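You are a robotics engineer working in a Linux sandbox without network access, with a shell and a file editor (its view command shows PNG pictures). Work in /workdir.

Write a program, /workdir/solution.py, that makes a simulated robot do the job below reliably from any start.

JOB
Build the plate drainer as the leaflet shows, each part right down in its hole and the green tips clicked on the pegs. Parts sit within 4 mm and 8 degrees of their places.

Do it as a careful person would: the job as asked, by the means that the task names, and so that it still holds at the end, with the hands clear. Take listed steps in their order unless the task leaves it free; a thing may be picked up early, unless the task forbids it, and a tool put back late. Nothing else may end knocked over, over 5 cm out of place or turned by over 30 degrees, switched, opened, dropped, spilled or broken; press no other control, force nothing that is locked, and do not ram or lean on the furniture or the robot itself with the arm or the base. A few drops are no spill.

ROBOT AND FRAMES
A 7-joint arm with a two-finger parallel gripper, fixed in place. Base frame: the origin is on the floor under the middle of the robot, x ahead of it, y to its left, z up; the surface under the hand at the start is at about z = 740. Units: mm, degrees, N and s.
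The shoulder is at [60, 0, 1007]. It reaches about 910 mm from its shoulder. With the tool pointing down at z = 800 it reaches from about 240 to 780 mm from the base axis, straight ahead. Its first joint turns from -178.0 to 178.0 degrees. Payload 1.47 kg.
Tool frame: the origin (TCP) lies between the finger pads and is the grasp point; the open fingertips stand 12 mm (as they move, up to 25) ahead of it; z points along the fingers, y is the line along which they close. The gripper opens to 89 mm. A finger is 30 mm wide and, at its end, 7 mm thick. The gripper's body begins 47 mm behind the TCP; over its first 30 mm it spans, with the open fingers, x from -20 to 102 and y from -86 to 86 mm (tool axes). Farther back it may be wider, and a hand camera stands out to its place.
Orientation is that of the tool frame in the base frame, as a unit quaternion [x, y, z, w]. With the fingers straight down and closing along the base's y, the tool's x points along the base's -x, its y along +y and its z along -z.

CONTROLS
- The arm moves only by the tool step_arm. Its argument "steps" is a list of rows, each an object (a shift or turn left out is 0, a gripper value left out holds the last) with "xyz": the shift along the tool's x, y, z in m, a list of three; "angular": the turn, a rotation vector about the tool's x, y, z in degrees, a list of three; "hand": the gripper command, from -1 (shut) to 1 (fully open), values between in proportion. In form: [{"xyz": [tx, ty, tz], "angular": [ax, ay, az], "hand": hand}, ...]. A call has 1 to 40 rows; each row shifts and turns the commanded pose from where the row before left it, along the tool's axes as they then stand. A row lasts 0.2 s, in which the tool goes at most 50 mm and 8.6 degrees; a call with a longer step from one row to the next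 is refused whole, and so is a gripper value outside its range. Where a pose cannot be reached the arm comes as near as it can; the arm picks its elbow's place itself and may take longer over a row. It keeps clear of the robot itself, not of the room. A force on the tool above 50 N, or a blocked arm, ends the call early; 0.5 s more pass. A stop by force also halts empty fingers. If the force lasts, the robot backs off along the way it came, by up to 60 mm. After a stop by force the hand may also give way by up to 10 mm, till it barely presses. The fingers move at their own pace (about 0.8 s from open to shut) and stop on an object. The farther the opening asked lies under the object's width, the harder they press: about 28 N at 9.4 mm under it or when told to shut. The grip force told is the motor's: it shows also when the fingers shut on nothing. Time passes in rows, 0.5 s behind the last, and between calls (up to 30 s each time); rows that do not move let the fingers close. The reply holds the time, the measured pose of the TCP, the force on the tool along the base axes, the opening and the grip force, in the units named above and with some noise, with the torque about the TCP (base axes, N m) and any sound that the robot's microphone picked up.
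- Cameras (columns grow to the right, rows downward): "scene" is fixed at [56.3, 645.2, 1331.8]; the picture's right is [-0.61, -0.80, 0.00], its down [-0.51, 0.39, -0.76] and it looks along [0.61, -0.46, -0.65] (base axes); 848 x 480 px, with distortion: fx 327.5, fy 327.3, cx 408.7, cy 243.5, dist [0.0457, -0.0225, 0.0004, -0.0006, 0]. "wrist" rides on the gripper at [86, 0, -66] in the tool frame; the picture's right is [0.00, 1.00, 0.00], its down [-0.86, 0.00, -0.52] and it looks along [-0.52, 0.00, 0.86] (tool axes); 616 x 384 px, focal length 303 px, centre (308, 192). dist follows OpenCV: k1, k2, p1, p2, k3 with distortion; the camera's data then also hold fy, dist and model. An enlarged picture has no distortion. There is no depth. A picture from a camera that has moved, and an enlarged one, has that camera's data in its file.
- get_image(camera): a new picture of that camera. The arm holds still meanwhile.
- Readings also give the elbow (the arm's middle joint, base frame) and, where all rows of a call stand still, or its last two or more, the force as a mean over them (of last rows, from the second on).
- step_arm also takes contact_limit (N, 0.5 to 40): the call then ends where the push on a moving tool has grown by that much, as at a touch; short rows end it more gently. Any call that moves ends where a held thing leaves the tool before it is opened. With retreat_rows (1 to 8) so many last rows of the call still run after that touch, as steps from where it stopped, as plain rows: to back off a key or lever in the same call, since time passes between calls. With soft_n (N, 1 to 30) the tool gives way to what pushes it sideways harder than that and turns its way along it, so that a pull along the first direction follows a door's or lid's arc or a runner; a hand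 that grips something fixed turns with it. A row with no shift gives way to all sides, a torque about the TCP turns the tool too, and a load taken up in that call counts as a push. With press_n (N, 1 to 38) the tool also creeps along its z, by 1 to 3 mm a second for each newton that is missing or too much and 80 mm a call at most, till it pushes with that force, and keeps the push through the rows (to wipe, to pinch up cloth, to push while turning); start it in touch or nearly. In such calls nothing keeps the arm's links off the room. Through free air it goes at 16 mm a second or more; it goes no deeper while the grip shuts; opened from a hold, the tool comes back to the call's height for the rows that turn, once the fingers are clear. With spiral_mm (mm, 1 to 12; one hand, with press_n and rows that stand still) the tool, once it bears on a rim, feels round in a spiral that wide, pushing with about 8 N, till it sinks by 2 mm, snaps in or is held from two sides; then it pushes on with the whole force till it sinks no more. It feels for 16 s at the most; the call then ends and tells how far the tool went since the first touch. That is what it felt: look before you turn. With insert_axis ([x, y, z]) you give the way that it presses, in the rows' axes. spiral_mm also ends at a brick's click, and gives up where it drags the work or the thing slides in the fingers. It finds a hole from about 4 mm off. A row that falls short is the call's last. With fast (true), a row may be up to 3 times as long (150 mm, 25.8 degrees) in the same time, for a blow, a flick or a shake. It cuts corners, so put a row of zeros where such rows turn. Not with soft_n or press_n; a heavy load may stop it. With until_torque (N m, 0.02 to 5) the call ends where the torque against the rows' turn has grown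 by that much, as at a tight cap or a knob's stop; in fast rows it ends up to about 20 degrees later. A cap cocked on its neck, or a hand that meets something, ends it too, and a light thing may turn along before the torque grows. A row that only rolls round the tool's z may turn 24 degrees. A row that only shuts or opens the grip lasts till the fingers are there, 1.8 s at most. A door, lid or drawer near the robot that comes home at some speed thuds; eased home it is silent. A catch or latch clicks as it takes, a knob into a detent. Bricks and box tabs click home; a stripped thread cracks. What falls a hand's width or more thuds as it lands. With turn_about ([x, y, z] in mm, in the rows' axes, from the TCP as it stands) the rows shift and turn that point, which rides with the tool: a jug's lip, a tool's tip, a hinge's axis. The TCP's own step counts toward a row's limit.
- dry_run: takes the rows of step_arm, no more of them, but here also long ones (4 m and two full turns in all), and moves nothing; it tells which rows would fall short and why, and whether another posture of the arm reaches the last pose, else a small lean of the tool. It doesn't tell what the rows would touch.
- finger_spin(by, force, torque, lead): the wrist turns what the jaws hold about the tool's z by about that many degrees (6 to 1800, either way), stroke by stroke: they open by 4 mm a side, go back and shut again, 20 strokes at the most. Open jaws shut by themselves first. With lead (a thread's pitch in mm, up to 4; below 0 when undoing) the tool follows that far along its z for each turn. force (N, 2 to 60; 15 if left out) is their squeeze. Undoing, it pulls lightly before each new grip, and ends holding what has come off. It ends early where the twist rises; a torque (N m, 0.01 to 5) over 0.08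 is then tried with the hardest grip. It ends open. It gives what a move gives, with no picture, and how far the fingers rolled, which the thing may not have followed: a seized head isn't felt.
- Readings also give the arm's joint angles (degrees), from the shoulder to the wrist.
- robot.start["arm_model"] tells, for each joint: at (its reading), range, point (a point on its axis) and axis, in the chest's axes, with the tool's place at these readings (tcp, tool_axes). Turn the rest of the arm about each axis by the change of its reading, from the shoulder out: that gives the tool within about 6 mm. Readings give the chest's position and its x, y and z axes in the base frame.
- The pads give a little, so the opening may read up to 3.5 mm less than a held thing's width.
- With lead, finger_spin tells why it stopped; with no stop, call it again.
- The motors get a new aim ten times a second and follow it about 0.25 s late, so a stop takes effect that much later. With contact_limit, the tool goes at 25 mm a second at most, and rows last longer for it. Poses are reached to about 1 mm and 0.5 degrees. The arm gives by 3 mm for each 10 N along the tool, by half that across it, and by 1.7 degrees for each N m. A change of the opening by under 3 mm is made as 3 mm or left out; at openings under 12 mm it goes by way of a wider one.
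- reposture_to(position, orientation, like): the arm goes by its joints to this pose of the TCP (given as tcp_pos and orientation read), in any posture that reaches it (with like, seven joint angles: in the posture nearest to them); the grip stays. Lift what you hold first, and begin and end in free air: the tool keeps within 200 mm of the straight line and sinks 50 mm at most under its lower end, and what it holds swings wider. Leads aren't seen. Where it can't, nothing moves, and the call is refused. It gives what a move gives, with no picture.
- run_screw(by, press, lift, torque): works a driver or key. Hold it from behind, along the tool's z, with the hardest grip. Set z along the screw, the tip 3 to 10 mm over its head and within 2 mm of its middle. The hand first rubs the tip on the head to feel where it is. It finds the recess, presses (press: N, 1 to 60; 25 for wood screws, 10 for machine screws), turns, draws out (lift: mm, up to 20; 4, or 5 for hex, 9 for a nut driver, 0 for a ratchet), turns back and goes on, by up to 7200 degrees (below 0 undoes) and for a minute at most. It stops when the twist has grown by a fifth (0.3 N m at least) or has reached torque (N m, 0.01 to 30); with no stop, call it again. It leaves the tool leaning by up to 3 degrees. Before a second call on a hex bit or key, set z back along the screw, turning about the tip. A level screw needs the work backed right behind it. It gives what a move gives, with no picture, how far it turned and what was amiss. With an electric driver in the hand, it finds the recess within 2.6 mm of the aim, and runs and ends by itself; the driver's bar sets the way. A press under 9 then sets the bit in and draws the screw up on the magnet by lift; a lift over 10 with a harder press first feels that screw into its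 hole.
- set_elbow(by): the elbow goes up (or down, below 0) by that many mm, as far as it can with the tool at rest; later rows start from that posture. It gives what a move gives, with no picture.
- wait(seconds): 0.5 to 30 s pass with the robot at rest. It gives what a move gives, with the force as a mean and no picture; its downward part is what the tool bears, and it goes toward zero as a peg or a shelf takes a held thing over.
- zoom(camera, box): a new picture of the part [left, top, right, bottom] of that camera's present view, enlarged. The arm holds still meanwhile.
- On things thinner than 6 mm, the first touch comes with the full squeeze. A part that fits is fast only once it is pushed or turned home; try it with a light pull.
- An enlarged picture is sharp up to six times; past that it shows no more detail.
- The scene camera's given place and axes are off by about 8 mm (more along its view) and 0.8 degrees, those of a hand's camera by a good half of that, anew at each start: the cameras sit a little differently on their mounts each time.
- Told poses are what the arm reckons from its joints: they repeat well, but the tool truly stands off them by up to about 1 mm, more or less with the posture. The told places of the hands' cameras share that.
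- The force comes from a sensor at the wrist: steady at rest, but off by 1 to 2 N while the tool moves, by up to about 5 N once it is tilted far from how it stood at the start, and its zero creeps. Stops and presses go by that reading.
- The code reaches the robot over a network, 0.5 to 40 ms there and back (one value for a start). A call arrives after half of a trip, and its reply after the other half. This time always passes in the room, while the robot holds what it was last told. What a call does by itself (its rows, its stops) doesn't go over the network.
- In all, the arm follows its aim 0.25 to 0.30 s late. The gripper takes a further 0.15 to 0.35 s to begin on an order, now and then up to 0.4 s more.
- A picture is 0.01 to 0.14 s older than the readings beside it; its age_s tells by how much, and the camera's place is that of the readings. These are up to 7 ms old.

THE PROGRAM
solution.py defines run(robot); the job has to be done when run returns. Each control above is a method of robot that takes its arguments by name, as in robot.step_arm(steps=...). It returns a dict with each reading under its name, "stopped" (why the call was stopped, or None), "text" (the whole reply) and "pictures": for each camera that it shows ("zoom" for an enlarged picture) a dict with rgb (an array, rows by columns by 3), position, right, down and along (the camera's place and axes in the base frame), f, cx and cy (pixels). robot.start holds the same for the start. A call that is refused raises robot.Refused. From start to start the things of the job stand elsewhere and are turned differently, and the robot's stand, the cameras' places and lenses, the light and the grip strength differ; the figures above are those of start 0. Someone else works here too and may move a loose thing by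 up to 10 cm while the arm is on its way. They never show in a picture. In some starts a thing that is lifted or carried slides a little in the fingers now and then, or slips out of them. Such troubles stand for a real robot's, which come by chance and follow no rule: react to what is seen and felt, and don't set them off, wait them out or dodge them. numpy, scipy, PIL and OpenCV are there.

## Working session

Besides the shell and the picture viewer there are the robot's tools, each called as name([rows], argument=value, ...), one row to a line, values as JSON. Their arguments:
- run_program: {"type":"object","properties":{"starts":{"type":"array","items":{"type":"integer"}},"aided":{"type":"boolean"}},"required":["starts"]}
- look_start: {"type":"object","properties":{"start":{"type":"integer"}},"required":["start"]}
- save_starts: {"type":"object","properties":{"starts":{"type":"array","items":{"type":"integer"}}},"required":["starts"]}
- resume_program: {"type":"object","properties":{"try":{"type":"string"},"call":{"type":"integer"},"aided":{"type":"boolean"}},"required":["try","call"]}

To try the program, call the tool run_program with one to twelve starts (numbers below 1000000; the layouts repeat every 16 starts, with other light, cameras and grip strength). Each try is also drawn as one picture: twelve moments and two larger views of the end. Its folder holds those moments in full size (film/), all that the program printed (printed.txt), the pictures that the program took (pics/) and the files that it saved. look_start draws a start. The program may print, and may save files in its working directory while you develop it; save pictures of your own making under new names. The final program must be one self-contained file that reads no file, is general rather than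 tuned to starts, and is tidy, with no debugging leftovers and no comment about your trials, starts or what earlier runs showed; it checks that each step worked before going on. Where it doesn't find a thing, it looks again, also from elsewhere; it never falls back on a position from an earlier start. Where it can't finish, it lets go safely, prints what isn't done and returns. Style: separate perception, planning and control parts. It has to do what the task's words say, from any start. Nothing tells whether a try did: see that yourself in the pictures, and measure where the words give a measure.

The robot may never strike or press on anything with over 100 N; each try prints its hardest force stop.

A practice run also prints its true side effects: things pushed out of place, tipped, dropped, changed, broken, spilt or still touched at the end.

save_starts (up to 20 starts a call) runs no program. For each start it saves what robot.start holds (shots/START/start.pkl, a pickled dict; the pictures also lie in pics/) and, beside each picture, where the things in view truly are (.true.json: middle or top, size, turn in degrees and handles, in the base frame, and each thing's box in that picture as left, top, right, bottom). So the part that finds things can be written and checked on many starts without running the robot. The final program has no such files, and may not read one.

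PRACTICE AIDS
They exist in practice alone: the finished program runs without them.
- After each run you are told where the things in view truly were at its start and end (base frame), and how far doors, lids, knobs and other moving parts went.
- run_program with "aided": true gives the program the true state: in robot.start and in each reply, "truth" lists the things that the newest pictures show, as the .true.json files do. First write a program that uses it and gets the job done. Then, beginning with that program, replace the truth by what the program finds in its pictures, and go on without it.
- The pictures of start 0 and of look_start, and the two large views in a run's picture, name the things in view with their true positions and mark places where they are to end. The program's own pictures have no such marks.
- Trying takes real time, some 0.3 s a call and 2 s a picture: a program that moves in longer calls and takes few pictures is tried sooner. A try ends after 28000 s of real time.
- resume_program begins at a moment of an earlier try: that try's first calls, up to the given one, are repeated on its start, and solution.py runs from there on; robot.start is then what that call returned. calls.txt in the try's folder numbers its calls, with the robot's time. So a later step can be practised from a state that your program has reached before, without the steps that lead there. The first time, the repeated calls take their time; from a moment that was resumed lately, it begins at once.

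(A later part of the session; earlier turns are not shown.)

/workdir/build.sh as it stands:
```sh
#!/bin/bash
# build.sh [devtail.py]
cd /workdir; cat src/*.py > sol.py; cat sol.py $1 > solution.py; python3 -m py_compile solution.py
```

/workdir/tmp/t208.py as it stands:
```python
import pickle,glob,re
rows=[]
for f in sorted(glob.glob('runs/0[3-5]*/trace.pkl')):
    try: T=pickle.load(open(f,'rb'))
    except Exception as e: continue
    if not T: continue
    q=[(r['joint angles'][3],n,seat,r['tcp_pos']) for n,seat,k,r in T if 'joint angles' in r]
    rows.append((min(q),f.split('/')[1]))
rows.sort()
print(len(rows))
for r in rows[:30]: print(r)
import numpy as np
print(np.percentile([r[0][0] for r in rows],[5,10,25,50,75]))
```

run_program(starts=[208,209,210,211,212,213,214,215,216,217,218,219])

```text
start 208: the program ran to its end; ended at 817 s after 537 calls; force stops 0; side effects: none; picture: runs/056_start208/film.png
truly, at the start (base frame, mm): tall plate hoop middle [490.0, 559.0, 804.0], turned -90.0 degrees; tall plate hoop middle [490.0, 493.0, 804.0], turned -90.0 degrees; tall plate hoop middle [490.0, 460.0, 804.0], turned -90.0 degrees; tall plate hoop middle [490.0, 394.0, 804.0], turned -90.0 degrees; low saucer hoop middle [490.0, 522.0, 788.0], turned -90.0 degrees; low saucer hoop middle [490.0, 423.0, 788.0], turned -90.0 degrees; low saucer hoop middle [490.0, 357.0, 788.0], turned -90.0 degrees; glass peg middle [445.0, -80.0, 807.0], turned -90.0 degrees; glass peg middle [445.0, -136.0, 807.0], turned -90.0 degrees; glass peg middle [445.0, -192.0, 807.0], turned -90.0 degrees; glass peg middle [445.0, -248.0, 807.0], turned -90.0 degrees; cutlery pot middle [726.0, -226.0, 768.0], turned 90.0 degrees; pot drain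 insert middle [565.0, -230.0, 809.0], turned 33.0 degrees; peg tip middle [302.0, -67.0, 751.0], turned -9.0 degrees; peg tip middle [304.0, -163.0, 751.0], turned 109.0 degrees; peg tip middle [368.0, -226.0, 761.0], turned 91.0 degrees
truly, at the end (base frame, mm): tall plate hoop middle [460.0, 200.0, 812.0], turned -90.0 degrees; tall plate hoop middle [461.0, 230.0, 812.0], turned -90.0 degrees; tall plate hoop middle [461.0, 260.0, 812.0], turned -90.0 degrees; tall plate hoop middle [460.0, 290.0, 812.0], turned -90.0 degrees; low saucer hoop middle [460.0, 110.0, 796.0], turned -90.0 degrees; low saucer hoop middle [460.0, 140.0, 796.0], turned -90.0 degrees; low saucer hoop middle [460.0, 170.0, 796.0], turned 90.0 degrees; glass peg middle [568.0, 265.0, 815.0], turned -15.0 degrees; glass peg middle [568.0, 185.0, 815.0], turned 6.0 degrees; glass peg middle [568.0, 105.0, 815.0], turned 78.0 degrees; glass peg middle [568.0, 25.0, 815.0], turned 45.0 degrees; cutlery pot middle [461.0, 30.0, 805.0], turned 53.0 degrees; pot drain insert middle [461.0, 30.0, 821.0], turned -163.0 degrees; peg tip middle [568.0, 265.0, 872.0], turned 77.0 degrees; peg tip middle [568.0, 185.0, 872.0], turned 124.0 degrees; peg tip middle [568.0, 105.0, 872.0], turned -159.0 degrees
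The plate drainer is built.  insert {'press 4 ': 13, 'press 7 ': 4, 'check q': 55, 'snap': 4}
cpu 70 calls 537

start 209: the program ran to its end; ended at 630 s after 433 calls; force stops 0; side effects: none; picture: runs/056_start209/film.png
truly, at the start (base frame, mm): tall plate hoop middle [-13.0, 777.0, 804.0], turned -45.0 degrees; tall plate hoop middle [34.0, 730.0, 804.0], turned -45.0 degrees; tall plate hoop middle [57.0, 707.0, 804.0], turned -45.0 degrees; tall plate hoop middle [104.0, 660.0, 804.0], turned -45.0 degrees; low saucer hoop middle [13.0, 751.0, 788.0], turned -45.0 degrees; low saucer hoop middle [83.0, 681.0, 788.0], turned -45.0 degrees; low saucer hoop middle [129.0, 634.0, 788.0], turned -45.0 degrees; glass peg middle [407.0, 293.0, 807.0], turned -45.0 degrees; glass peg middle [446.0, 254.0, 807.0], turned -45.0 degrees; glass peg middle [486.0, 214.0, 807.0], turned -45.0 degrees; glass peg middle [525.0, 175.0, 807.0], turned -45.0 degrees; cutlery pot middle [607.0, 363.0, 797.0], turned 128.0 degrees; pot drain insert middle [547.0, 286.0, 809.0], turned -134.0 degrees; peg tip middle [273.0, 294.0, 761.0], turned 113.0 degrees; peg tip middle [349.0, 175.0, 761.0], turned -77.0 degrees; peg tip middle [457.0, 200.0, 761.0], turned -60.0 degrees
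truly, at the end (base frame, mm): tall plate hoop middle [220.0, 502.0, 812.0], turned -45.0 degrees; tall plate hoop middle [199.0, 524.0, 812.0], turned -45.0 degrees; tall plate hoop middle [177.0, 545.0, 812.0], turned -45.0 degrees; tall plate hoop middle [156.0, 566.0, 812.0], turned -45.0 degrees; low saucer hoop middle [282.0, 440.0, 796.0], turned -45.0 degrees; low saucer hoop middle [263.0, 460.0, 796.0], turned -45.0 degrees; low saucer hoop middle [241.0, 481.0, 796.0], turned 135.0 degrees; glass peg middle [250.0, 624.0, 815.0], turned -11.0 degrees; glass peg middle [306.0, 568.0, 815.0], turned -13.0 degrees; glass peg middle [363.0, 511.0, 815.0], turned 27.0 degrees; glass peg middle [419.0, 455.0, 815.0], turned 21.0 degrees; cutlery pot middle [340.0, 382.0, 805.0], turned 140.0 degrees; pot drain insert middle [339.0, 382.0, 821.0], turned -149.0 degrees; peg tip middle [250.0, 624.0, 872.0], turned 163.0 degrees; peg tip middle [306.0, 568.0, 872.0], turned -22.0 degrees; peg tip middle [363.0, 511.0, 872.0], turned 87.0 degrees
The plate drainer is built.  insert {'no room': 1, 'press 4 ': 13, 'press 7 ': 4, 'check q': 43, 'snap': 4}
cpu 51 calls 433

start 210: the program ran to its end; ended at 669 s after 425 calls; force stops 0; side effects: none; picture: runs/056_start210/film.png
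truly, at the start (base frame, mm): tall plate hoop middle [-13.0, 777.0, 804.0], turned -45.0 degrees; tall plate hoop middle [34.0, 730.0, 804.0], turned -45.0 degrees; tall plate hoop middle [57.0, 707.0, 804.0], turned -45.0 degrees; tall plate hoop middle [104.0, 660.0, 804.0], turned -45.0 degrees; low saucer hoop middle [13.0, 751.0, 788.0], turned -45.0 degrees; low saucer hoop middle [83.0, 681.0, 788.0], turned -45.0 degrees; low saucer hoop middle [129.0, 634.0, 788.0], turned -45.0 degrees; glass peg middle [407.0, 293.0, 807.0], turned -45.0 degrees; glass peg middle [446.0, 254.0, 807.0], turned -45.0 degrees; glass peg middle [486.0, 214.0, 807.0], turned -45.0 degrees; glass peg middle [525.0, 175.0, 807.0], turned -45.0 degrees; cutlery pot middle [634.0, 343.0, 797.0], turned 55.0 degrees; pot drain insert middle [513.0, 387.0, 809.0], turned 32.0 degrees; peg tip middle [271.0, 258.0, 761.0], turned -116.0 degrees; peg tip middle [404.0, 216.0, 761.0], turned 19.0 degrees; peg tip middle [406.0, 74.0, 749.0], turned -42.0 degrees
truly, at the end (base frame, mm): tall plate hoop middle [219.0, 502.0, 812.0], turned -45.0 degrees; tall plate hoop middle [198.0, 524.0, 812.0], turned -45.0 degrees; tall plate hoop middle [177.0, 545.0, 812.0], turned -45.0 degrees; tall plate hoop middle [156.0, 566.0, 812.0], turned -45.0 degrees; low saucer hoop middle [262.0, 459.0, 796.0], turned -45.0 degrees; low saucer hoop middle [241.0, 481.0, 796.0], turned -45.0 degrees; low saucer hoop middle [283.0, 439.0, 796.0], turned 135.0 degrees; glass peg middle [249.0, 625.0, 815.0], turned 168.0 degrees; glass peg middle [306.0, 568.0, 815.0], turned -12.0 degrees; glass peg middle [363.0, 511.0, 815.0], turned -8.0 degrees; glass peg middle [419.0, 455.0, 815.0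], turned -3.0 degrees; cutlery pot middle [339.0, 383.0, 805.0], turned 97.0 degrees; pot drain insert middle [338.0, 382.0, 821.0], turned -120.0 degrees; peg tip middle [249.0, 625.0, 872.0], turned -52.0 degrees; peg tip middle [306.0, 568.0, 872.0], turned -9.0 degrees; peg tip middle [419.0, 455.0, 872.0], turned -121.0 degrees
The plate drainer is built.  insert {'no room': 1, 'press 4 ': 13, 'press 7 ': 4, 'check q': 37, 'snap': 4}
cpu 71 calls 425

start 211: the program ran to its end; ended at 729 s after 484 calls; force stops 0; side effects: none; picture: runs/056_start211/film.png
truly, at the start (base frame, mm): tall plate hoop middle [128.0, 635.0, 804.0], turned -45.0 degrees; tall plate hoop middle [175.0, 589.0, 804.0], turned -45.0 degrees; tall plate hoop middle [198.0, 565.0, 804.0], turned -45.0 degrees; tall plate hoop middle [245.0, 519.0, 804.0], turned -45.0 degrees; low saucer hoop middle [154.0, 610.0, 788.0], turned -45.0 degrees; low saucer hoop middle [224.0, 540.0, 788.0], turned -45.0 degrees; low saucer hoop middle [271.0, 493.0, 788.0], turned -45.0 degrees; glass peg middle [548.0, 152.0, 807.0], turned -45.0 degrees; glass peg middle [588.0, 112.0, 807.0], turned -45.0 degrees; glass peg middle [627.0, 73.0, 807.0], turned -45.0 degrees; glass peg middle [667.0, 33.0, 807.0], turned -45.0 degrees; cutlery pot middle [854.0, 239.0, 768.0], turned 127.0 degrees; pot drain insert middle [662.0, 194.0, 809.0], turned 133.0 degrees; peg tip middle [552.0, 100.0, 761.0], turned 32.0 degrees; peg tip middle [501.0, 23.0, 761.0], turned 26.0 degrees; peg tip middle [519.0, -39.0, 749.0], turned -41.0 degrees
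truly, at the end (base frame, mm): tall plate hoop middle [361.0, 361.0, 812.0], turned -45.0 degrees; tall plate hoop middle [340.0, 383.0, 812.0], turned -45.0 degrees; tall plate hoop middle [319.0, 404.0, 812.0], turned -45.0 degrees; tall plate hoop middle [297.0, 425.0, 812.0], turned -45.0 degrees; low saucer hoop middle [424.0, 298.0, 796.0], turned -45.0 degrees; low saucer hoop middle [404.0, 319.0, 796.0], turned -45.0 degrees; low saucer hoop middle [383.0, 340.0, 796.0], turned 135.0 degrees; glass peg middle [391.0, 483.0, 815.0], turned -1.0 degrees; glass peg middle [448.0, 426.0, 815.0], turned -17.0 degrees; glass peg middle [504.0, 370.0, 815.0], turned -116.0 degrees; glass peg middle [561.0, 313.0, 815.0], turned 90.0 degrees; cutlery pot middle [481.0, 241.0, 805.0], turned 13.0 degrees; pot drain insert middle [481.0, 241.0, 821.0], turned -110.0 degrees; peg tip middle [391.0, 483.0, 872.0], turned 46.0 degrees; peg tip middle [448.0, 426.0, 872.0], turned 154.0 degrees; peg tip middle [561.0, 313.0, 872.0], turned 151.0 degrees
The plate drainer is built.  insert {'press 4 ': 13, 'press 7 ': 4, 'check q': 47, 'snap': 4}
cpu 60 calls 484

start 212: the program ran to its end; ended at 723 s after 462 calls; force stops 0; side effects: none; picture: runs/056_start212/film.png
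truly, at the start (base frame, mm): tall plate hoop middle [93.0, 671.0, 804.0], turned -45.0 degrees; tall plate hoop middle [140.0, 624.0, 804.0], turned -45.0 degrees; tall plate hoop middle [163.0, 601.0, 804.0], turned -45.0 degrees; tall plate hoop middle [210.0, 554.0, 804.0], turned -45.0 degrees; low saucer hoop middle [119.0, 645.0, 788.0], turned -45.0 degrees; low saucer hoop middle [189.0, 575.0, 788.0], turned -45.0 degrees; low saucer hoop middle [235.0, 528.0, 788.0], turned -45.0 degrees; glass peg middle [513.0, 187.0, 807.0], turned -45.0 degrees; glass peg middle [552.0, 148.0, 807.0], turned -45.0 degrees; glass peg middle [592.0, 108.0, 807.0], turned -45.0 degrees; glass peg middle [631.0, 69.0, 807.0], turned -45.0 degrees; cutlery pot middle [592.0, 261.0, 797.0], turned 106.0 degrees; pot drain insert middle [720.0, 246.0, 809.0], turned -57.0 degrees; peg tip middle [398.0, 101.0, 751.0], turned 157.0 degrees; peg tip middle [499.0, 107.0, 761.0], turned -98.0 degrees; peg tip middle [501.0, -4.0, 749.0], turned -53.0 degrees
truly, at the end (base frame, mm): tall plate hoop middle [326.0, 396.0, 812.0], turned -45.0 degrees; tall plate hoop middle [305.0, 418.0, 812.0], turned -45.0 degrees; tall plate hoop middle [283.0, 439.0, 812.0], turned -45.0 degrees; tall plate hoop middle [262.0, 460.0, 812.0], turned -45.0 degrees; low saucer hoop middle [389.0, 332.0, 796.0], turned -45.0 degrees; low saucer hoop middle [368.0, 353.0, 796.0], turned -45.0 degrees; low saucer hoop middle [347.0, 375.0, 796.0], turned 135.0 degrees; glass peg middle [356.0, 519.0, 815.0], turned -28.0 degrees; glass peg middle [412.0, 462.0, 815.0], turned -150.0 degrees; glass peg middle [468.0, 405.0, 815.0], turned -166.0 degrees; glass peg middle [525.0, 349.0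, 815.0], turned -42.0 degrees; cutlery pot middle [445.0, 276.0, 805.0], turned 147.0 degrees; pot drain insert middle [444.0, 275.0, 821.0], turned -163.0 degrees; peg tip middle [356.0, 519.0, 872.0], turned 75.0 degrees; peg tip middle [412.0, 462.0, 872.0], turned -147.0 degrees; peg tip middle [525.0, 349.0, 872.0], turned -158.0 degrees
The plate drainer is built.  insert {'relocate': 1, 'press 4 ': 14, 'press 7 ': 4, 'check q': 41, 'snap': 4}
cpu 59 calls 462

start 213: the program ran to its end; ended at 590 s after 391 calls; force stops 0; side effects: none; picture: runs/056_start213/film.png
truly, at the start (base frame, mm): tall plate hoop middle [440.0, 558.0, 804.0], turned -90.0 degrees; tall plate hoop middle [440.0, 492.0, 804.0], turned -90.0 degrees; tall plate hoop middle [440.0, 459.0, 804.0], turned -90.0 degrees; tall plate hoop middle [440.0, 393.0, 804.0], turned -90.0 degrees; low saucer hoop middle [440.0, 522.0, 788.0], turned -90.0 degrees; low saucer hoop middle [440.0, 423.0, 788.0], turned -90.0 degrees; low saucer hoop middle [440.0, 357.0, 788.0], turned -90.0 degrees; glass peg middle [395.0, -80.0, 807.0], turned -90.0 degrees; glass peg middle [395.0, -136.0, 807.0], turned -90.0 degrees; glass peg middle [395.0, -192.0, 807.0], turned -90.0 degrees; glass peg middle [395.0, -248.0, 807.0], turned -90.0 degrees; cutlery pot middle [507.0, -186.0, 797.0], turned 89.0 degrees; pot drain insert middle [594.0, -136.0, 809.0], turned -162.0 degrees; peg tip middle [312.0, 0.0, 761.0], turned 146.0 degrees; peg tip middle [357.0, -101.0, 761.0], turned 135.0 degrees; peg tip middle [272.0, -202.0, 761.0], turned -18.0 degrees
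truly, at the end (base frame, mm): tall plate hoop middle [409.0, 200.0, 812.0], turned -90.0 degrees; tall plate hoop middle [410.0, 230.0, 812.0], turned -90.0 degrees; tall plate hoop middle [410.0, 259.0, 812.0], turned -90.0 degrees; tall plate hoop middle [411.0, 290.0, 812.0], turned -90.0 degrees; low saucer hoop middle [410.0, 140.0, 796.0], turned -90.0 degrees; low saucer hoop middle [410.0, 110.0, 796.0], turned -90.0 degrees; low saucer hoop middle [410.0, 170.0, 796.0], turned 90.0 degrees; glass peg middle [518.0, 265.0, 815.0], turned 93.0 degrees; glass peg middle [518.0, 185.0, 815.0], turned 79.0 degrees; glass peg middle [518.0, 105.0, 815.0], turned -136.0 degrees; glass peg middle [518.0, 24.0, 815.0], turned -133.0 degrees; cutlery pot middle [411.0, 31.0, 805.0], turned 2.0 degrees; pot drain insert middle [410.0, 31.0, 821.0], turned -49.0 degrees; peg tip middle [518.0, 265.0, 872.0], turned -179.0 degrees; peg tip middle [518.0, 185.0, 872.0], turned 156.0 degrees; peg tip middle [518.0, 105.0, 871.0], turned 40.0 degrees
The plate drainer is built.  insert {'press 4 ': 13, 'press 7 ': 4, 'check q': 37, 'snap': 4}
cpu 52 calls 391

start 214: the program ran to its end; ended at 781 s after 479 calls; force stops 0; side effects: none; picture: runs/056_start214/film.png
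truly, at the start (base frame, mm): tall plate hoop middle [22.0, 741.0, 804.0], turned -45.0 degrees; tall plate hoop middle [69.0, 695.0, 804.0], turned -45.0 degrees; tall plate hoop middle [92.0, 671.0, 804.0], turned -45.0 degrees; tall plate hoop middle [139.0, 625.0, 804.0], turned -45.0 degrees; low saucer hoop middle [48.0, 716.0, 788.0], turned -45.0 degrees; low saucer hoop middle [118.0, 646.0, 788.0], turned -45.0 degrees; low saucer hoop middle [165.0, 599.0, 788.0], turned -45.0 degrees; glass peg middle [442.0, 258.0, 807.0], turned -45.0 degrees; glass peg middle [482.0, 218.0, 807.0], turned -45.0 degrees; glass peg middle [521.0, 179.0, 807.0], turned -45.0 degrees; glass peg middle [561.0, 139.0, 807.0], turned -45.0 degrees; cutlery pot middle [565.0, 306.0, 797.0], turned -150.0 degrees; pot drain insert middle [696.0, 432.0, 756.0], turned 130.0 degrees; peg tip middle [345.0, 238.0, 761.0], turned -74.0 degrees; peg tip middle [409.0, 126.0, 761.0], turned 70.0 degrees; peg tip middle [495.0, 158.0, 761.0], turned 49.0 degrees
truly, at the end (base frame, mm): tall plate hoop middle [255.0, 467.0, 812.0], turned -45.0 degrees; tall plate hoop middle [234.0, 489.0, 812.0], turned -45.0 degrees; tall plate hoop middle [213.0, 510.0, 812.0], turned -45.0 degrees; tall plate hoop middle [191.0, 531.0, 812.0], turned -45.0 degrees; low saucer hoop middle [319.0, 403.0, 796.0], turned -45.0 degrees; low saucer hoop middle [296.0, 426.0, 796.0], turned -45.0 degrees; low saucer hoop middle [275.0, 447.0, 796.0], turned 135.0 degrees; glass peg middle [285.0, 589.0, 815.0], turned 119.0 degrees; glass peg middle [342.0, 532.0, 815.0], turned 57.0 degrees; glass peg middle [398.0, 476.0, 815.0], turned 110.0 degrees; glass peg middle [455.0, 419.0, 815.0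], turned 100.0 degrees; cutlery pot middle [375.0, 347.0, 805.0], turned 160.0 degrees; pot drain insert middle [375.0, 346.0, 821.0], turned -62.0 degrees; peg tip middle [285.0, 589.0, 872.0], turned -12.0 degrees; peg tip middle [342.0, 532.0, 871.0], turned 28.0 degrees; peg tip middle [398.0, 476.0, 872.0], turned 89.0 degrees
The plate drainer is built.  insert {'press 4 ': 13, 'press 7 ': 4, 'check q': 47, 'snap': 4}
cpu 115 calls 479

start 215: the program ran to its end; ended at 594 s after 395 calls; force stops 0; side effects: none; picture: runs/056_start215/film.png
truly, at the start (base frame, mm): tall plate hoop middle [22.0, 741.0, 804.0], turned -45.0 degrees; tall plate hoop middle [69.0, 695.0, 804.0], turned -45.0 degrees; tall plate hoop middle [92.0, 671.0, 804.0], turned -45.0 degrees; tall plate hoop middle [139.0, 625.0, 804.0], turned -45.0 degrees; low saucer hoop middle [48.0, 716.0, 788.0], turned -45.0 degrees; low saucer hoop middle [118.0, 646.0, 788.0], turned -45.0 degrees; low saucer hoop middle [165.0, 599.0, 788.0], turned -45.0 degrees; glass peg middle [442.0, 258.0, 807.0], turned -45.0 degrees; glass peg middle [482.0, 218.0, 807.0], turned -45.0 degrees; glass peg middle [521.0, 179.0, 807.0], turned -45.0 degrees; glass peg middle [561.0, 139.0, 807.0], turned -45.0 degrees; cutlery pot middle [514.0, 302.0, 797.0], turned -38.0 degrees; pot drain insert middle [625.0, 304.0, 809.0], turned 119.0 degrees; peg tip middle [312.0, 257.0, 761.0], turned 86.0 degrees; peg tip middle [425.0, 210.0, 761.0], turned -124.0 degrees; peg tip middle [507.0, 135.0, 761.0], turned -102.0 degrees
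truly, at the end (base frame, mm): tall plate hoop middle [255.0, 467.0, 812.0], turned -45.0 degrees; tall plate hoop middle [233.0, 489.0, 812.0], turned -45.0 degrees; tall plate hoop middle [212.0, 509.0, 812.0], turned -45.0 degrees; tall plate hoop middle [191.0, 531.0, 812.0], turned -45.0 degrees; low saucer hoop middle [319.0, 404.0, 796.0], turned -45.0 degrees; low saucer hoop middle [295.0, 425.0, 796.0], turned -45.0 degrees; low saucer hoop middle [274.0, 446.0, 796.0], turned 135.0 degrees; glass peg middle [285.0, 589.0, 815.0], turned -1.0 degrees; glass peg middle [341.0, 533.0, 815.0], turned -59.0 degrees; glass peg middle [398.0, 476.0, 815.0], turned 179.0 degrees; glass peg middle [454.0, 420.0, 815.0], turned 164.0 degrees; cutlery pot middle [375.0, 347.0, 805.0], turned -152.0 degrees; pot drain insert middle [375.0, 347.0, 821.0], turned 8.0 degrees; peg tip middle [285.0, 589.0, 872.0], turned -28.0 degrees; peg tip middle [341.0, 533.0, 872.0], turned -166.0 degrees; peg tip middle [398.0, 476.0, 872.0], turned 168.0 degrees
The plate drainer is built.  insert {'press 4 ': 13, 'press 7 ': 4, 'check q': 37, 'snap': 4}
cpu 47 calls 395

start 216: the program ran to its end; ended at 731 s after 461 calls; force stops 0; side effects: none; picture: runs/056_start216/film.png
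truly, at the start (base frame, mm): tall plate hoop middle [93.0, 741.0, 804.0], turned -45.0 degrees; tall plate hoop middle [140.0, 695.0, 804.0], turned -45.0 degrees; tall plate hoop middle [163.0, 671.0, 804.0], turned -45.0 degrees; tall plate hoop middle [210.0, 625.0, 804.0], turned -45.0 degrees; low saucer hoop middle [119.0, 716.0, 788.0], turned -45.0 degrees; low saucer hoop middle [189.0, 646.0, 788.0], turned -45.0 degrees; low saucer hoop middle [235.0, 599.0, 788.0], turned -45.0 degrees; glass peg middle [513.0, 258.0, 807.0], turned -45.0 degrees; glass peg middle [552.0, 218.0, 807.0], turned -45.0 degrees; glass peg middle [592.0, 179.0, 807.0], turned -45.0 degrees; glass peg middle [631.0, 139.0, 807.0], turned -45.0 degrees; cutlery pot middle [651.0, 354.0, 797.0], turned 13.0 degrees; pot drain insert middle [736.0, 306.0, 809.0], turned -1.0 degrees; peg tip middle [451.0, 236.0, 761.0], turned -35.0 degrees; peg tip middle [507.0, 190.0, 761.0], turned -63.0 degrees; peg tip middle [523.0, 97.0, 761.0], turned 73.0 degrees
truly, at the end (base frame, mm): tall plate hoop middle [326.0, 467.0, 812.0], turned -45.0 degrees; tall plate hoop middle [305.0, 488.0, 812.0], turned -45.0 degrees; tall plate hoop middle [283.0, 509.0, 812.0], turned -45.0 degrees; tall plate hoop middle [262.0, 530.0, 812.0], turned -45.0 degrees; low saucer hoop middle [389.0, 403.0, 796.0], turned -45.0 degrees; low saucer hoop middle [368.0, 424.0, 796.0], turned -45.0 degrees; low saucer hoop middle [346.0, 446.0, 796.0], turned 135.0 degrees; glass peg middle [356.0, 589.0, 815.0], turned -23.0 degrees; glass peg middle [413.0, 532.0, 815.0], turned 147.0 degrees; glass peg middle [469.0, 476.0, 815.0], turned -168.0 degrees; glass peg middle [526.0, 419.0, 815.0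], turned 121.0 degrees; cutlery pot middle [446.0, 346.0, 805.0], turned 178.0 degrees; pot drain insert middle [445.0, 346.0, 821.0], turned 19.0 degrees; peg tip middle [356.0, 589.0, 872.0], turned -4.0 degrees; peg tip middle [413.0, 532.0, 872.0], turned 178.0 degrees; peg tip middle [469.0, 476.0, 872.0], turned -103.0 degrees
The plate drainer is built.  insert {'relocate': 1, 'press 4 ': 13, 'press 7 ': 4, 'check q': 43, 'snap': 4}
cpu 62 calls 461

start 217: the program ran to its end; ended at 661 s after 432 calls; force stops 0; side effects: none; picture: runs/056_start217/film.png
truly, at the start (base frame, mm): tall plate hoop middle [-13.0, 777.0, 804.0], turned -45.0 degrees; tall plate hoop middle [34.0, 730.0, 804.0], turned -45.0 degrees; tall plate hoop middle [57.0, 707.0, 804.0], turned -45.0 degrees; tall plate hoop middle [104.0, 660.0, 804.0], turned -45.0 degrees; low saucer hoop middle [13.0, 751.0, 788.0], turned -45.0 degrees; low saucer hoop middle [83.0, 681.0, 788.0], turned -45.0 degrees; low saucer hoop middle [129.0, 634.0, 788.0], turned -45.0 degrees; glass peg middle [407.0, 293.0, 807.0], turned -45.0 degrees; glass peg middle [446.0, 254.0, 807.0], turned -45.0 degrees; glass peg middle [486.0, 214.0, 807.0], turned -45.0 degrees; glass peg middle [525.0, 175.0, 807.0], turned -45.0 degrees; cutlery pot middle [527.0, 405.0, 797.0], turned -13.0 degrees; pot drain insert middle [580.0, 290.0, 809.0], turned -45.0 degrees; peg tip middle [274.0, 267.0, 761.0], turned -48.0 degrees; peg tip middle [327.0, 175.0, 751.0], turned 91.0 degrees; peg tip middle [450.0, 200.0, 761.0], turned -139.0 degrees
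truly, at the end (base frame, mm): tall plate hoop middle [220.0, 502.0, 812.0], turned -45.0 degrees; tall plate hoop middle [199.0, 524.0, 812.0], turned -45.0 degrees; tall plate hoop middle [177.0, 545.0, 812.0], turned -45.0 degrees; tall plate hoop middle [156.0, 566.0, 812.0], turned -45.0 degrees; low saucer hoop middle [262.0, 460.0, 796.0], turned -45.0 degrees; low saucer hoop middle [240.0, 483.0, 796.0], turned -45.0 degrees; low saucer hoop middle [284.0, 439.0, 796.0], turned 135.0 degrees; glass peg middle [250.0, 625.0, 815.0], turned 41.0 degrees; glass peg middle [306.0, 568.0, 815.0], turned 60.0 degrees; glass peg middle [363.0, 512.0, 815.0], turned -73.0 degrees; glass peg middle [419.0, 454.0, 815.0], turned 134.0 degrees; cutlery pot middle [340.0, 382.0, 805.0], turned 12.0 degrees; pot drain insert middle [339.0, 381.0, 821.0], turned -15.0 degrees; peg tip middle [250.0, 625.0, 872.0], turned 139.0 degrees; peg tip middle [306.0, 568.0, 872.0], turned 44.0 degrees; peg tip middle [363.0, 511.0, 871.0], turned -85.0 degrees
The plate drainer is built.  insert {'no room': 1, 'press 4 ': 13, 'press 7 ': 4, 'check q': 41, 'snap': 4}
cpu 57 calls 432

start 218: the program ran to its end; ended at 811 s after 502 calls; force stops 0; side effects: none; picture: runs/056_start218/film.png
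truly, at the start (base frame, mm): tall plate hoop middle [93.0, 741.0, 804.0], turned -45.0 degrees; tall plate hoop middle [140.0, 695.0, 804.0], turned -45.0 degrees; tall plate hoop middle [163.0, 671.0, 804.0], turned -45.0 degrees; tall plate hoop middle [210.0, 625.0, 804.0], turned -45.0 degrees; low saucer hoop middle [119.0, 716.0, 788.0], turned -45.0 degrees; low saucer hoop middle [189.0, 646.0, 788.0], turned -45.0 degrees; low saucer hoop middle [235.0, 599.0, 788.0], turned -45.0 degrees; glass peg middle [513.0, 258.0, 807.0], turned -45.0 degrees; glass peg middle [552.0, 218.0, 807.0], turned -45.0 degrees; glass peg middle [592.0, 179.0, 807.0], turned -45.0 degrees; glass peg middle [631.0, 139.0, 807.0], turned -45.0 degrees; cutlery pot middle [615.0, 325.0, 797.0], turned -45.0 degrees; pot drain insert middle [765.0, 445.0, 756.0], turned -46.0 degrees; peg tip middle [417.0, 197.0, 761.0], turned 140.0 degrees; peg tip middle [474.0, 116.0, 761.0], turned 119.0 degrees; peg tip middle [520.0, 87.0, 761.0], turned -166.0 degrees
truly, at the end (base frame, mm): tall plate hoop middle [326.0, 467.0, 812.0], turned -45.0 degrees; tall plate hoop middle [304.0, 489.0, 812.0], turned -45.0 degrees; tall plate hoop middle [284.0, 509.0, 812.0], turned -45.0 degrees; tall plate hoop middle [262.0, 531.0, 812.0], turned -45.0 degrees; low saucer hoop middle [388.0, 405.0, 796.0], turned -45.0 degrees; low saucer hoop middle [368.0, 424.0, 796.0], turned -45.0 degrees; low saucer hoop middle [346.0, 446.0, 796.0], turned 135.0 degrees; glass peg middle [469.0, 476.0, 815.0], turned -26.0 degrees; glass peg middle [525.0, 420.0, 815.0], turned -24.0 degrees; cutlery pot middle [446.0, 347.0, 805.0], turned 159.0 degrees; pot drain insert middle [446.0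, 348.0, 821.0], turned -179.0 degrees; peg tip middle [356.0, 590.0, 872.0], turned -26.0 degrees; peg tip middle [412.0, 533.0, 871.0], turned -15.0 degrees; peg tip middle [469.0, 476.0, 872.0], turned 48.0 degrees; peg tip middle [525.0, 420.0, 872.0], turned -136.0 degrees; drainer base middle [393.0, 456.0, 763.0], turned -45.0 degrees
The plate drainer is built.  insert {'relocate': 1, 'SHORT': 1, 'press 4 ': 14, 'press 7 ': 4, 'check q': 43, 'snap': 4, 'left the': 1}
cpu 120 calls 502

start 219: the program ran to its end; ended at 657 s after 448 calls; force stops 0; side effects: none; picture: runs/056_start219/film.png
truly, at the start (base frame, mm): tall plate hoop middle [164.0, 671.0, 804.0], turned -45.0 degrees; tall plate hoop middle [210.0, 624.0, 804.0], turned -45.0 degrees; tall plate hoop middle [234.0, 601.0, 804.0], turned -45.0 degrees; tall plate hoop middle [280.0, 554.0, 804.0], turned -45.0 degrees; low saucer hoop middle [190.0, 645.0, 788.0], turned -45.0 degrees; low saucer hoop middle [260.0, 575.0, 788.0], turned -45.0 degrees; low saucer hoop middle [306.0, 528.0, 788.0], turned -45.0 degrees; glass peg middle [583.0, 187.0, 807.0], turned -45.0 degrees; glass peg middle [623.0, 148.0, 807.0], turned -45.0 degrees; glass peg middle [663.0, 108.0, 807.0], turned -45.0 degrees; glass peg middle [702.0, 69.0, 807.0], turned -45.0 degrees; cutlery pot middle [634.0, 252.0, 797.0], turned -133.0 degrees; pot drain insert middle [730.0, 158.0, 809.0], turned 161.0 degrees; peg tip middle [427.0, 123.0, 749.0], turned -47.0 degrees; peg tip middle [547.0, 49.0, 761.0], turned 67.0 degrees; peg tip middle [622.0, 29.0, 761.0], turned 133.0 degrees
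truly, at the end (base frame, mm): tall plate hoop middle [397.0, 396.0, 812.0], turned -45.0 degrees; tall plate hoop middle [376.0, 417.0, 812.0], turned -45.0 degrees; tall plate hoop middle [354.0, 439.0, 812.0], turned -45.0 degrees; tall plate hoop middle [332.0, 459.0, 812.0], turned -45.0 degrees; low saucer hoop middle [459.0, 333.0, 796.0], turned -45.0 degrees; low saucer hoop middle [439.0, 354.0, 796.0], turned -45.0 degrees; low saucer hoop middle [419.0, 374.0, 796.0], turned 135.0 degrees; glass peg middle [426.0, 519.0, 815.0], turned -112.0 degrees; glass peg middle [483.0, 462.0, 815.0], turned 38.0 degrees; glass peg middle [540.0, 405.0, 815.0], turned 46.0 degrees; glass peg middle [596.0, 348.0, 815.0], turned 56.0 degrees; cutlery pot middle [516.0, 276.0, 805.0], turned -45.0 degrees; pot drain insert middle [515.0, 275.0, 821.0], turned 175.0 degrees; peg tip middle [596.0, 348.0, 872.0], turned 165.0 degrees; peg tip middle [426.0, 519.0, 872.0], turned -145.0 degrees; peg tip middle [483.0, 462.0, 872.0], turned -110.0 degrees
The plate drainer is built.  insert {'press 4 ': 13, 'press 7 ': 4, 'check q': 45, 'snap': 4}
cpu 54 calls 448
```

```bash
cd /workdir && sed -i "s#runs/0\[3-5\]\*/trace.pkl#runs/056*/trace.pkl#" tmp/t208.py && python3 tmp/t208.py; for r in 209 210 217 215; do echo $r; sed -n '/== hoop 4/,/== hoop 5/p' runs/056_start$r/log.txt | cut -c1-170 | head -14; done; grep -h -B3 -A6 'relocate' runs/056_start21[268]/log.txt | cut -c1-170; cat ends.py
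```

```text
12
((34.8, 297, 'hoop 4', [14.4, 747.9, 1018.2]), '056_start214')
((37.3, 374, 'hoop 7', [17.2, 747.1, 987.7]), '056_start209')
((37.8, 6, 'survey', [328.5, 549.7, 1018.3]), '056_start215')
((39.5, 368, 'hoop 7', [127.5, 637.3, 989.1]), '056_start210')
((41.9, 315, 'hoop 5', [231.7, 601.6, 988.0]), '056_start218')
((42.9, 374, 'hoop 7', [126.7, 637.4, 988.0]), '056_start217')
((43.0, 347, 'hoop 5', [229.7, 602.3, 988.7]), '056_start216')
((48.8, 271, 'hoop 4', [153.1, 678.4, 1019.7]), '056_start219')
((50.9, 448, 'insert', [714.8, 251.6, 964.7]), '056_start212')
((53.7, 30, 'survey', [604.0, -315.0, 1051.2]), '056_start213')
((54.0, 114, 'tip 1', [607.0, 271.2, 941.6]), '056_start208')
((54.4, 12, 'survey', [676.3, 67.8, 1062.0]), '056_start211')
[36.175 37.35  39.075 42.95  51.6  ]
209
== hoop 4 t 421.4 # 294
  plan 0.8 lean 28 twist -50 grasp 3 stop None cpu 0.6
  confirm q 0.88 moved [-3.08  1.72 -0.16] tilt 9.1
  take: no room
  plan 1.2 lean 36 twist -51 grasp 9 stop None cpu 0.7
  confirm q 0.89 moved [-0.26  0.29  0.01] tilt 8.7
  inhand q 0.91 foot [ 0.38  0.28 -0.04] rot [-0.34  0.4   0.06] w 5.6
  mouth q 0.72 [ 0.02 -0.11 -0.08] tilt 0.0
  press 4 #312 from [[-0.1, 0.1, 2.3], [-0.1, 0.1, 2.3]] to [[0.0, -0.2, -9.3], [0.0, -0.1, -9.3]] F [0.8, -0.4, -0.5] dt 2.2
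  press 8 #313 from [[0.0, -0.2, -9.3], [0.0, -0.1, -9.3]] to [[0.5, 0.7, -18.7], [0.5, 0.8, -18.7]] F [-0.3, -1.1, 7.6] dt 2.3
  press 2.6 #314 from [[0.5, 0.7, -18.7], [0.5, 0.8, -18.7]] to [[0.3, -0.6, -18.9], [0.3, -0.5, -18.9]] F [0.6, -0.6, 2.2] dt 1.9
  check q 0.85 off [0.4  0.1  0.08] tilt 0.1
  check q 0.86 off [ 0.54 -0.11  0.58] tilt 0.3
== hoop 5 t 454.1 # 317
210
== hoop 4 t 453.7 # 288
  plan 0.9 lean 27 twist -50 grasp 3 stop None cpu 0.7
  confirm q 0.90 moved [-3.43  3.4  -0.5 ] tilt 8.8
  take: no room
  plan 1.2 lean 36 twist -50 grasp 9 stop None cpu 0.6
  confirm q 0.90 moved [-0.6  -0.38  0.13] tilt 8.6
  inhand q 0.89 foot [ 0.88 -0.52  0.22] rot [-0.11  0.37 -0.05] w 5.8
  mouth q 0.71 [-0.07  0.31  0.16] tilt 0.0
  press 4 #306 from [[0.0, -0.2, 2.6], [0.0, 0.1, 2.2]] to [[-0.2, -0.5, -9.5], [-0.2, -0.4, -9.7]] F [-2.9, -1.4, -0.8] dt 2.1
  press 8 #307 from [[-0.2, -0.5, -9.5], [-0.2, -0.4, -9.7]] to [[0.8, 1.0, -18.6], [0.8, 1.5, -18.5]] F [-4.0, -2.5, 7.0] dt 2.4
  press 2.6 #310 from [[0.8, 1.0, -18.6], [0.8, 1.5, -18.5]] to [[-0.3, 0.1, -18.9], [-0.3, 0.4, -19.0]] F [-3.0, -1.8, 2.6] dt 5.8
  check q 0.88 off [-0.04 -0.23  0.05] tilt 0.2
  check q 0.88 off [ 0.04 -0.35  0.31] tilt 0.3
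== hoop 5 t 489.3 # 313
217
== hoop 4 t 455.1 # 296
  plan 1.0 lean 28 twist -50 grasp 3 stop None cpu 0.6
  confirm q 0.91 moved [-3.28  2.39 -0.26] tilt 8.8
  take: no room
  plan 1.2 lean 36 twist -50 grasp 9 stop None cpu 0.6
  confirm q 0.92 moved [-0.25  0.64 -0.18] tilt 8.3
  inhand q 0.92 foot [-0.31 -0.3   0.14] rot [ 0.34  0.39 -0.1 ] w 5.6
  mouth q 0.72 [-0.22 -0.14  0.06] tilt 0.0
  press 4 #315 from [[0.0, -0.6, 2.1], [0.0, -0.4, 2.1]] to [[-0.5, -0.3, -12.9], [-0.5, -0.0, -12.9]] F [0.3, 0.6, 0.9] dt 4.3
  press 8 #316 from [[-0.5, -0.3, -12.9], [-0.5, -0.0, -12.9]] to [[-0.3, 0.6, -19.4], [-0.3, 1.0, -19.5]] F [-1.6, -1.8, 8.6] dt 2.1
  press 2.6 #318 from [[-0.3, 0.6, -19.4], [-0.3, 1.0, -19.5]] to [[-0.3, -0.6, -19.2], [-0.3, -0.4, -19.2]] F [-0.1, 0.3, 4.0] dt 3.9
  check q 0.89 off [0.09 0.13 0.1 ] tilt 0.1
  check q 0.89 off [ 0.28 -0.13  0.65] tilt 0.2
== hoop 5 t 490.6 # 321
215
== hoop 4 t 388.9 # 260
  plan 0.5 lean 28 twist -48 grasp 3 stop None cpu 0.3
  confirm q 0.88 moved [-2.85  1.78 -0.07] tilt 8.8
  inhand q 0.91 foot [-1.15  1.48 -0.94] rot [-1.05 -0.15 -0.02] w 5.5
  mouth q 0.72 [-0.51  0.27 -0.21] tilt 0.0
  press 4 #275 from [[0.6, -0.2, 2.6], [0.6, -0.0, 2.7]] to [[0.5, 0.1, -9.0], [0.5, 0.3, -8.9]] F [-0.1, 0.0, -0.3] dt 2.1
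  press 8 #276 from [[0.5, 0.1, -9.0], [0.5, 0.3, -8.9]] to [[0.4, 0.5, -18.3], [0.4, 0.7, -18.3]] F [-2.6, -1.8, 6.2] dt 2.6
  press 2.6 #278 from [[0.4, 0.5, -18.3], [0.4, 0.7, -18.3]] to [[0.0, -0.9, -18.2], [0.0, -0.7, -18.3]] F [-0.8, -0.4, 2.9] dt 4.0
  check q 0.87 off [0.24 0.39 0.01] tilt 0.1
  check q 0.88 off [0.26 0.36 0.1 ] tilt 0.1
== hoop 5 t 421.6 # 281
  plan 0.1 lean 0 twist 66 grasp 0 stop None cpu 0.2
  confirm q 0.98 moved [0.04 0.66 0.12] tilt 0.5
   ! take Lost('the tip was lost')
  relocate tip [ -83. -403.  -15.]
  hunt tip [ -83. -403.  -26.]
    strays 3 [(0.99, -95, -344, -15, 0, ''), (0.87, -198, -353, -27, 90, 'X')]
  inspect 0.97 [ -95. -344.  -15.] [-0.    0.01  1.  ] 
  -> tip [ -95. -344.  -15.] 1 missing 0 
  plan 0.1 lean 1 twist 61 grasp 0 stop None cpu 0.3
  confirm q 0.97 moved [0.14 0.59 0.18] tilt 0.7
--
  plan 0.2 lean 1 twist -31 grasp 0 stop None cpu 0.3
  confirm q 0.98 moved [0.23 0.51 0.27] tilt 1.2
   ! take Lost('the tip was lost')
  relocate tip [-107. -269.  -15.]
  hunt tip [-107. -269.  -26.]
    strays 3 [(0.93, -162, -346, -16, 0, 'X'), (0.89, -83, -399, -16, 0, 'X'), (0.85, 72, 124, 95, 59, 'X')]
  inspect 0.84 [ -38. -322.  -15.] [-0.01  0.    1.  ] 
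  -> tip [ -38. -322.  -15.] 1 missing 0 
  plan 1.3 lean 15 twist -116 grasp 1 stop None cpu 0.8
  confirm q 0.66 moved [-0.   -0.89 -0.03] tilt 0.3
--
  plan 0.1 lean 21 twist -40 grasp 1 stop None cpu 0.2
  confirm q 0.90 moved [ 0.62  0.2  -0.31] tilt 0.1
   ! check_hold Lost('the low hoop was lost')
  relocate low hoop [-11. 377.  42.]
   #362 536.5 ['stopped in row 1: the held thing left the tool; the commanded pose is now the measured one'] [139.9, 698.5, 878.5] [0.4, -0.6, -0.1] 0.0
  SHORT [-317. -243.  201.] [ 18.  -8. -42.] [73.6, 43.8, 8.5, 72.9, 12.0, 53.3, 30.7]
  reposture [69.5, -9.8, 12.6] -> [75.9, -9.5, 6.9]
  hunt low hoop [-11. 377.   4.]
    strays 5 [(0.99, -11, 392, 18, 26, ''), (0.37, -12, 415, 13, 14, 'X'), (0.27, 39, 358, 11, 101, 'X')]
  inspect 1.00 [-12. 393.  23.] [0.02 0.43 0.9 ] 
import sys,glob,numpy as np,cv2
from PIL import Image,ImageDraw
ims=[]
for r in sorted(glob.glob(f'runs/{sys.argv[1]}_start*')):
    im=np.array(Image.open(sorted(glob.glob(r+'/film/*.png'))[-1]).convert('RGB')).astype(int)
    R,G,B=np.moveaxis(im,-1,0)
    g=((G-np.maximum(R,B))>25)&(G>60)
    wood=((R-B)>0.45*R)&(R>110)&((R-G)>15)
    n,lab,st,c=cv2.connectedComponentsWithStats(cv2.dilate((g).astype(np.uint8),np.ones((25,25))))
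    best=max(range(1,n),key=lambda i:(wood&(lab==i)).sum()+(g&(lab==i)).sum())
    x,y=c[best]; y+=12
    p=Image.fromarray(im.astype(np.uint8)).crop((int(x-80),int(y-60),int(x+80),int(y+60))).resize((400,300),Image.LANCZOS)
    ImageDraw.Draw(p).text((4,4),r.split('_')[-1],fill=(255,0,0)); ims.append(p)
S=Image.new('RGB',(1600,300*((len(ims)+3)//4)))
for i,p in enumerate(ims): S.paste(p,(i%4*400,i//4*300))
S.save('tmp/ends.png')
```

```bash
cd /workdir && ./build.sh && cp solution.py tmp/final_057.py && python3 -m py_compile solution.py && wc -l solution.py && awk 'length>120' solution.py | wc -l && grep -nE 'open\(|pickle|truth|DEV|print\(' solution.py; diff tmp/final_050.py solution.py
```

```text
2398 solution.py
0
2395:        print("The plate drainer is built.")
2397:        print(f"Stopped: {trouble}. Not done: {', '.join(seat.name for seat in builder.to_do)}.")
1566a1567
> STRETCHED = 23.0  # the elbow joint's reading with the arm straight
1699,1701c1700,1702
<         kinematics = self.kinematics
<         if abs(self.arm.reply["joint angles"][2]) > allowed:
<             above = shift(kinematics.shoulder) @ turn(Z, kinematics.bearing(self.arm.aim)) @ shift((430, 0, 80)) @ DOWN
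---
>         arm, kinematics = self.arm, self.kinematics
>         if abs(arm.reply["joint angles"][2]) >= allowed:
>             above = shift(kinematics.shoulder) @ turn(Z, kinematics.bearing(arm.aim)) @ shift((430, 0, 80)) @ DOWN
1703,1704c1704,1707
<                 self.arm.move(shift((above[2, 3] - self.arm.aim[2, 3]) * Z) @ self.arm.aim)
<             self.arm.reposture(above, kinematics.solve(above[None])[0][0])
---
>                 arm.move(shift((above[2, 3] - arm.aim[2, 3]) * Z) @ arm.aim)
>             # An elbow that has swung through its stretched position is first bent back on the spot.
>             for goal in (arm.pose, above) if arm.reply["joint angles"][3] < STRETCHED else (above,):
>                 arm.reposture(goal, kinematics.solve(goal[None])[0][0])
2043c2046
<         """Grips a part; False if the hand can't get there, or a last look shows that it has no room."""
---
>         """Grips a part; False if the hand can't get there, or a last look shows that it lacks room or reach."""
2055a2059,2061
>         if np.isinf(self.kinematics.solve(shift(np.outer((0, 30), Z)) @ tool)[1]).any():
>             self.tried_picks.pop()
>             return False
2374c2380,2381
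<         """Sets down what is still held, if need be right where the hand is, and lifts the hand clear."""
---
>         """Sets down what is still held, if need be on whatever is right below it, and lifts the hand clear."""
>         arm = self.arm
2378,2379c2385,2386
<         if self.held:
<             self.arm.move(shift((self.room.table_level - self.arm.aim[2, 3]) * Z) @ self.arm.aim, contact_limit=TOUCH)
---
>         below = shift((self.room.table_level - arm.aim[2, 3]) * Z) @ arm.aim
>         if self.held and not arm.move(below, contact_limit=TOUCH):
2381c2388
<         self.arm.move(shift(100 * Z) @ self.arm.aim)
---
>         arm.move(shift(100 * Z) @ arm.aim)
```

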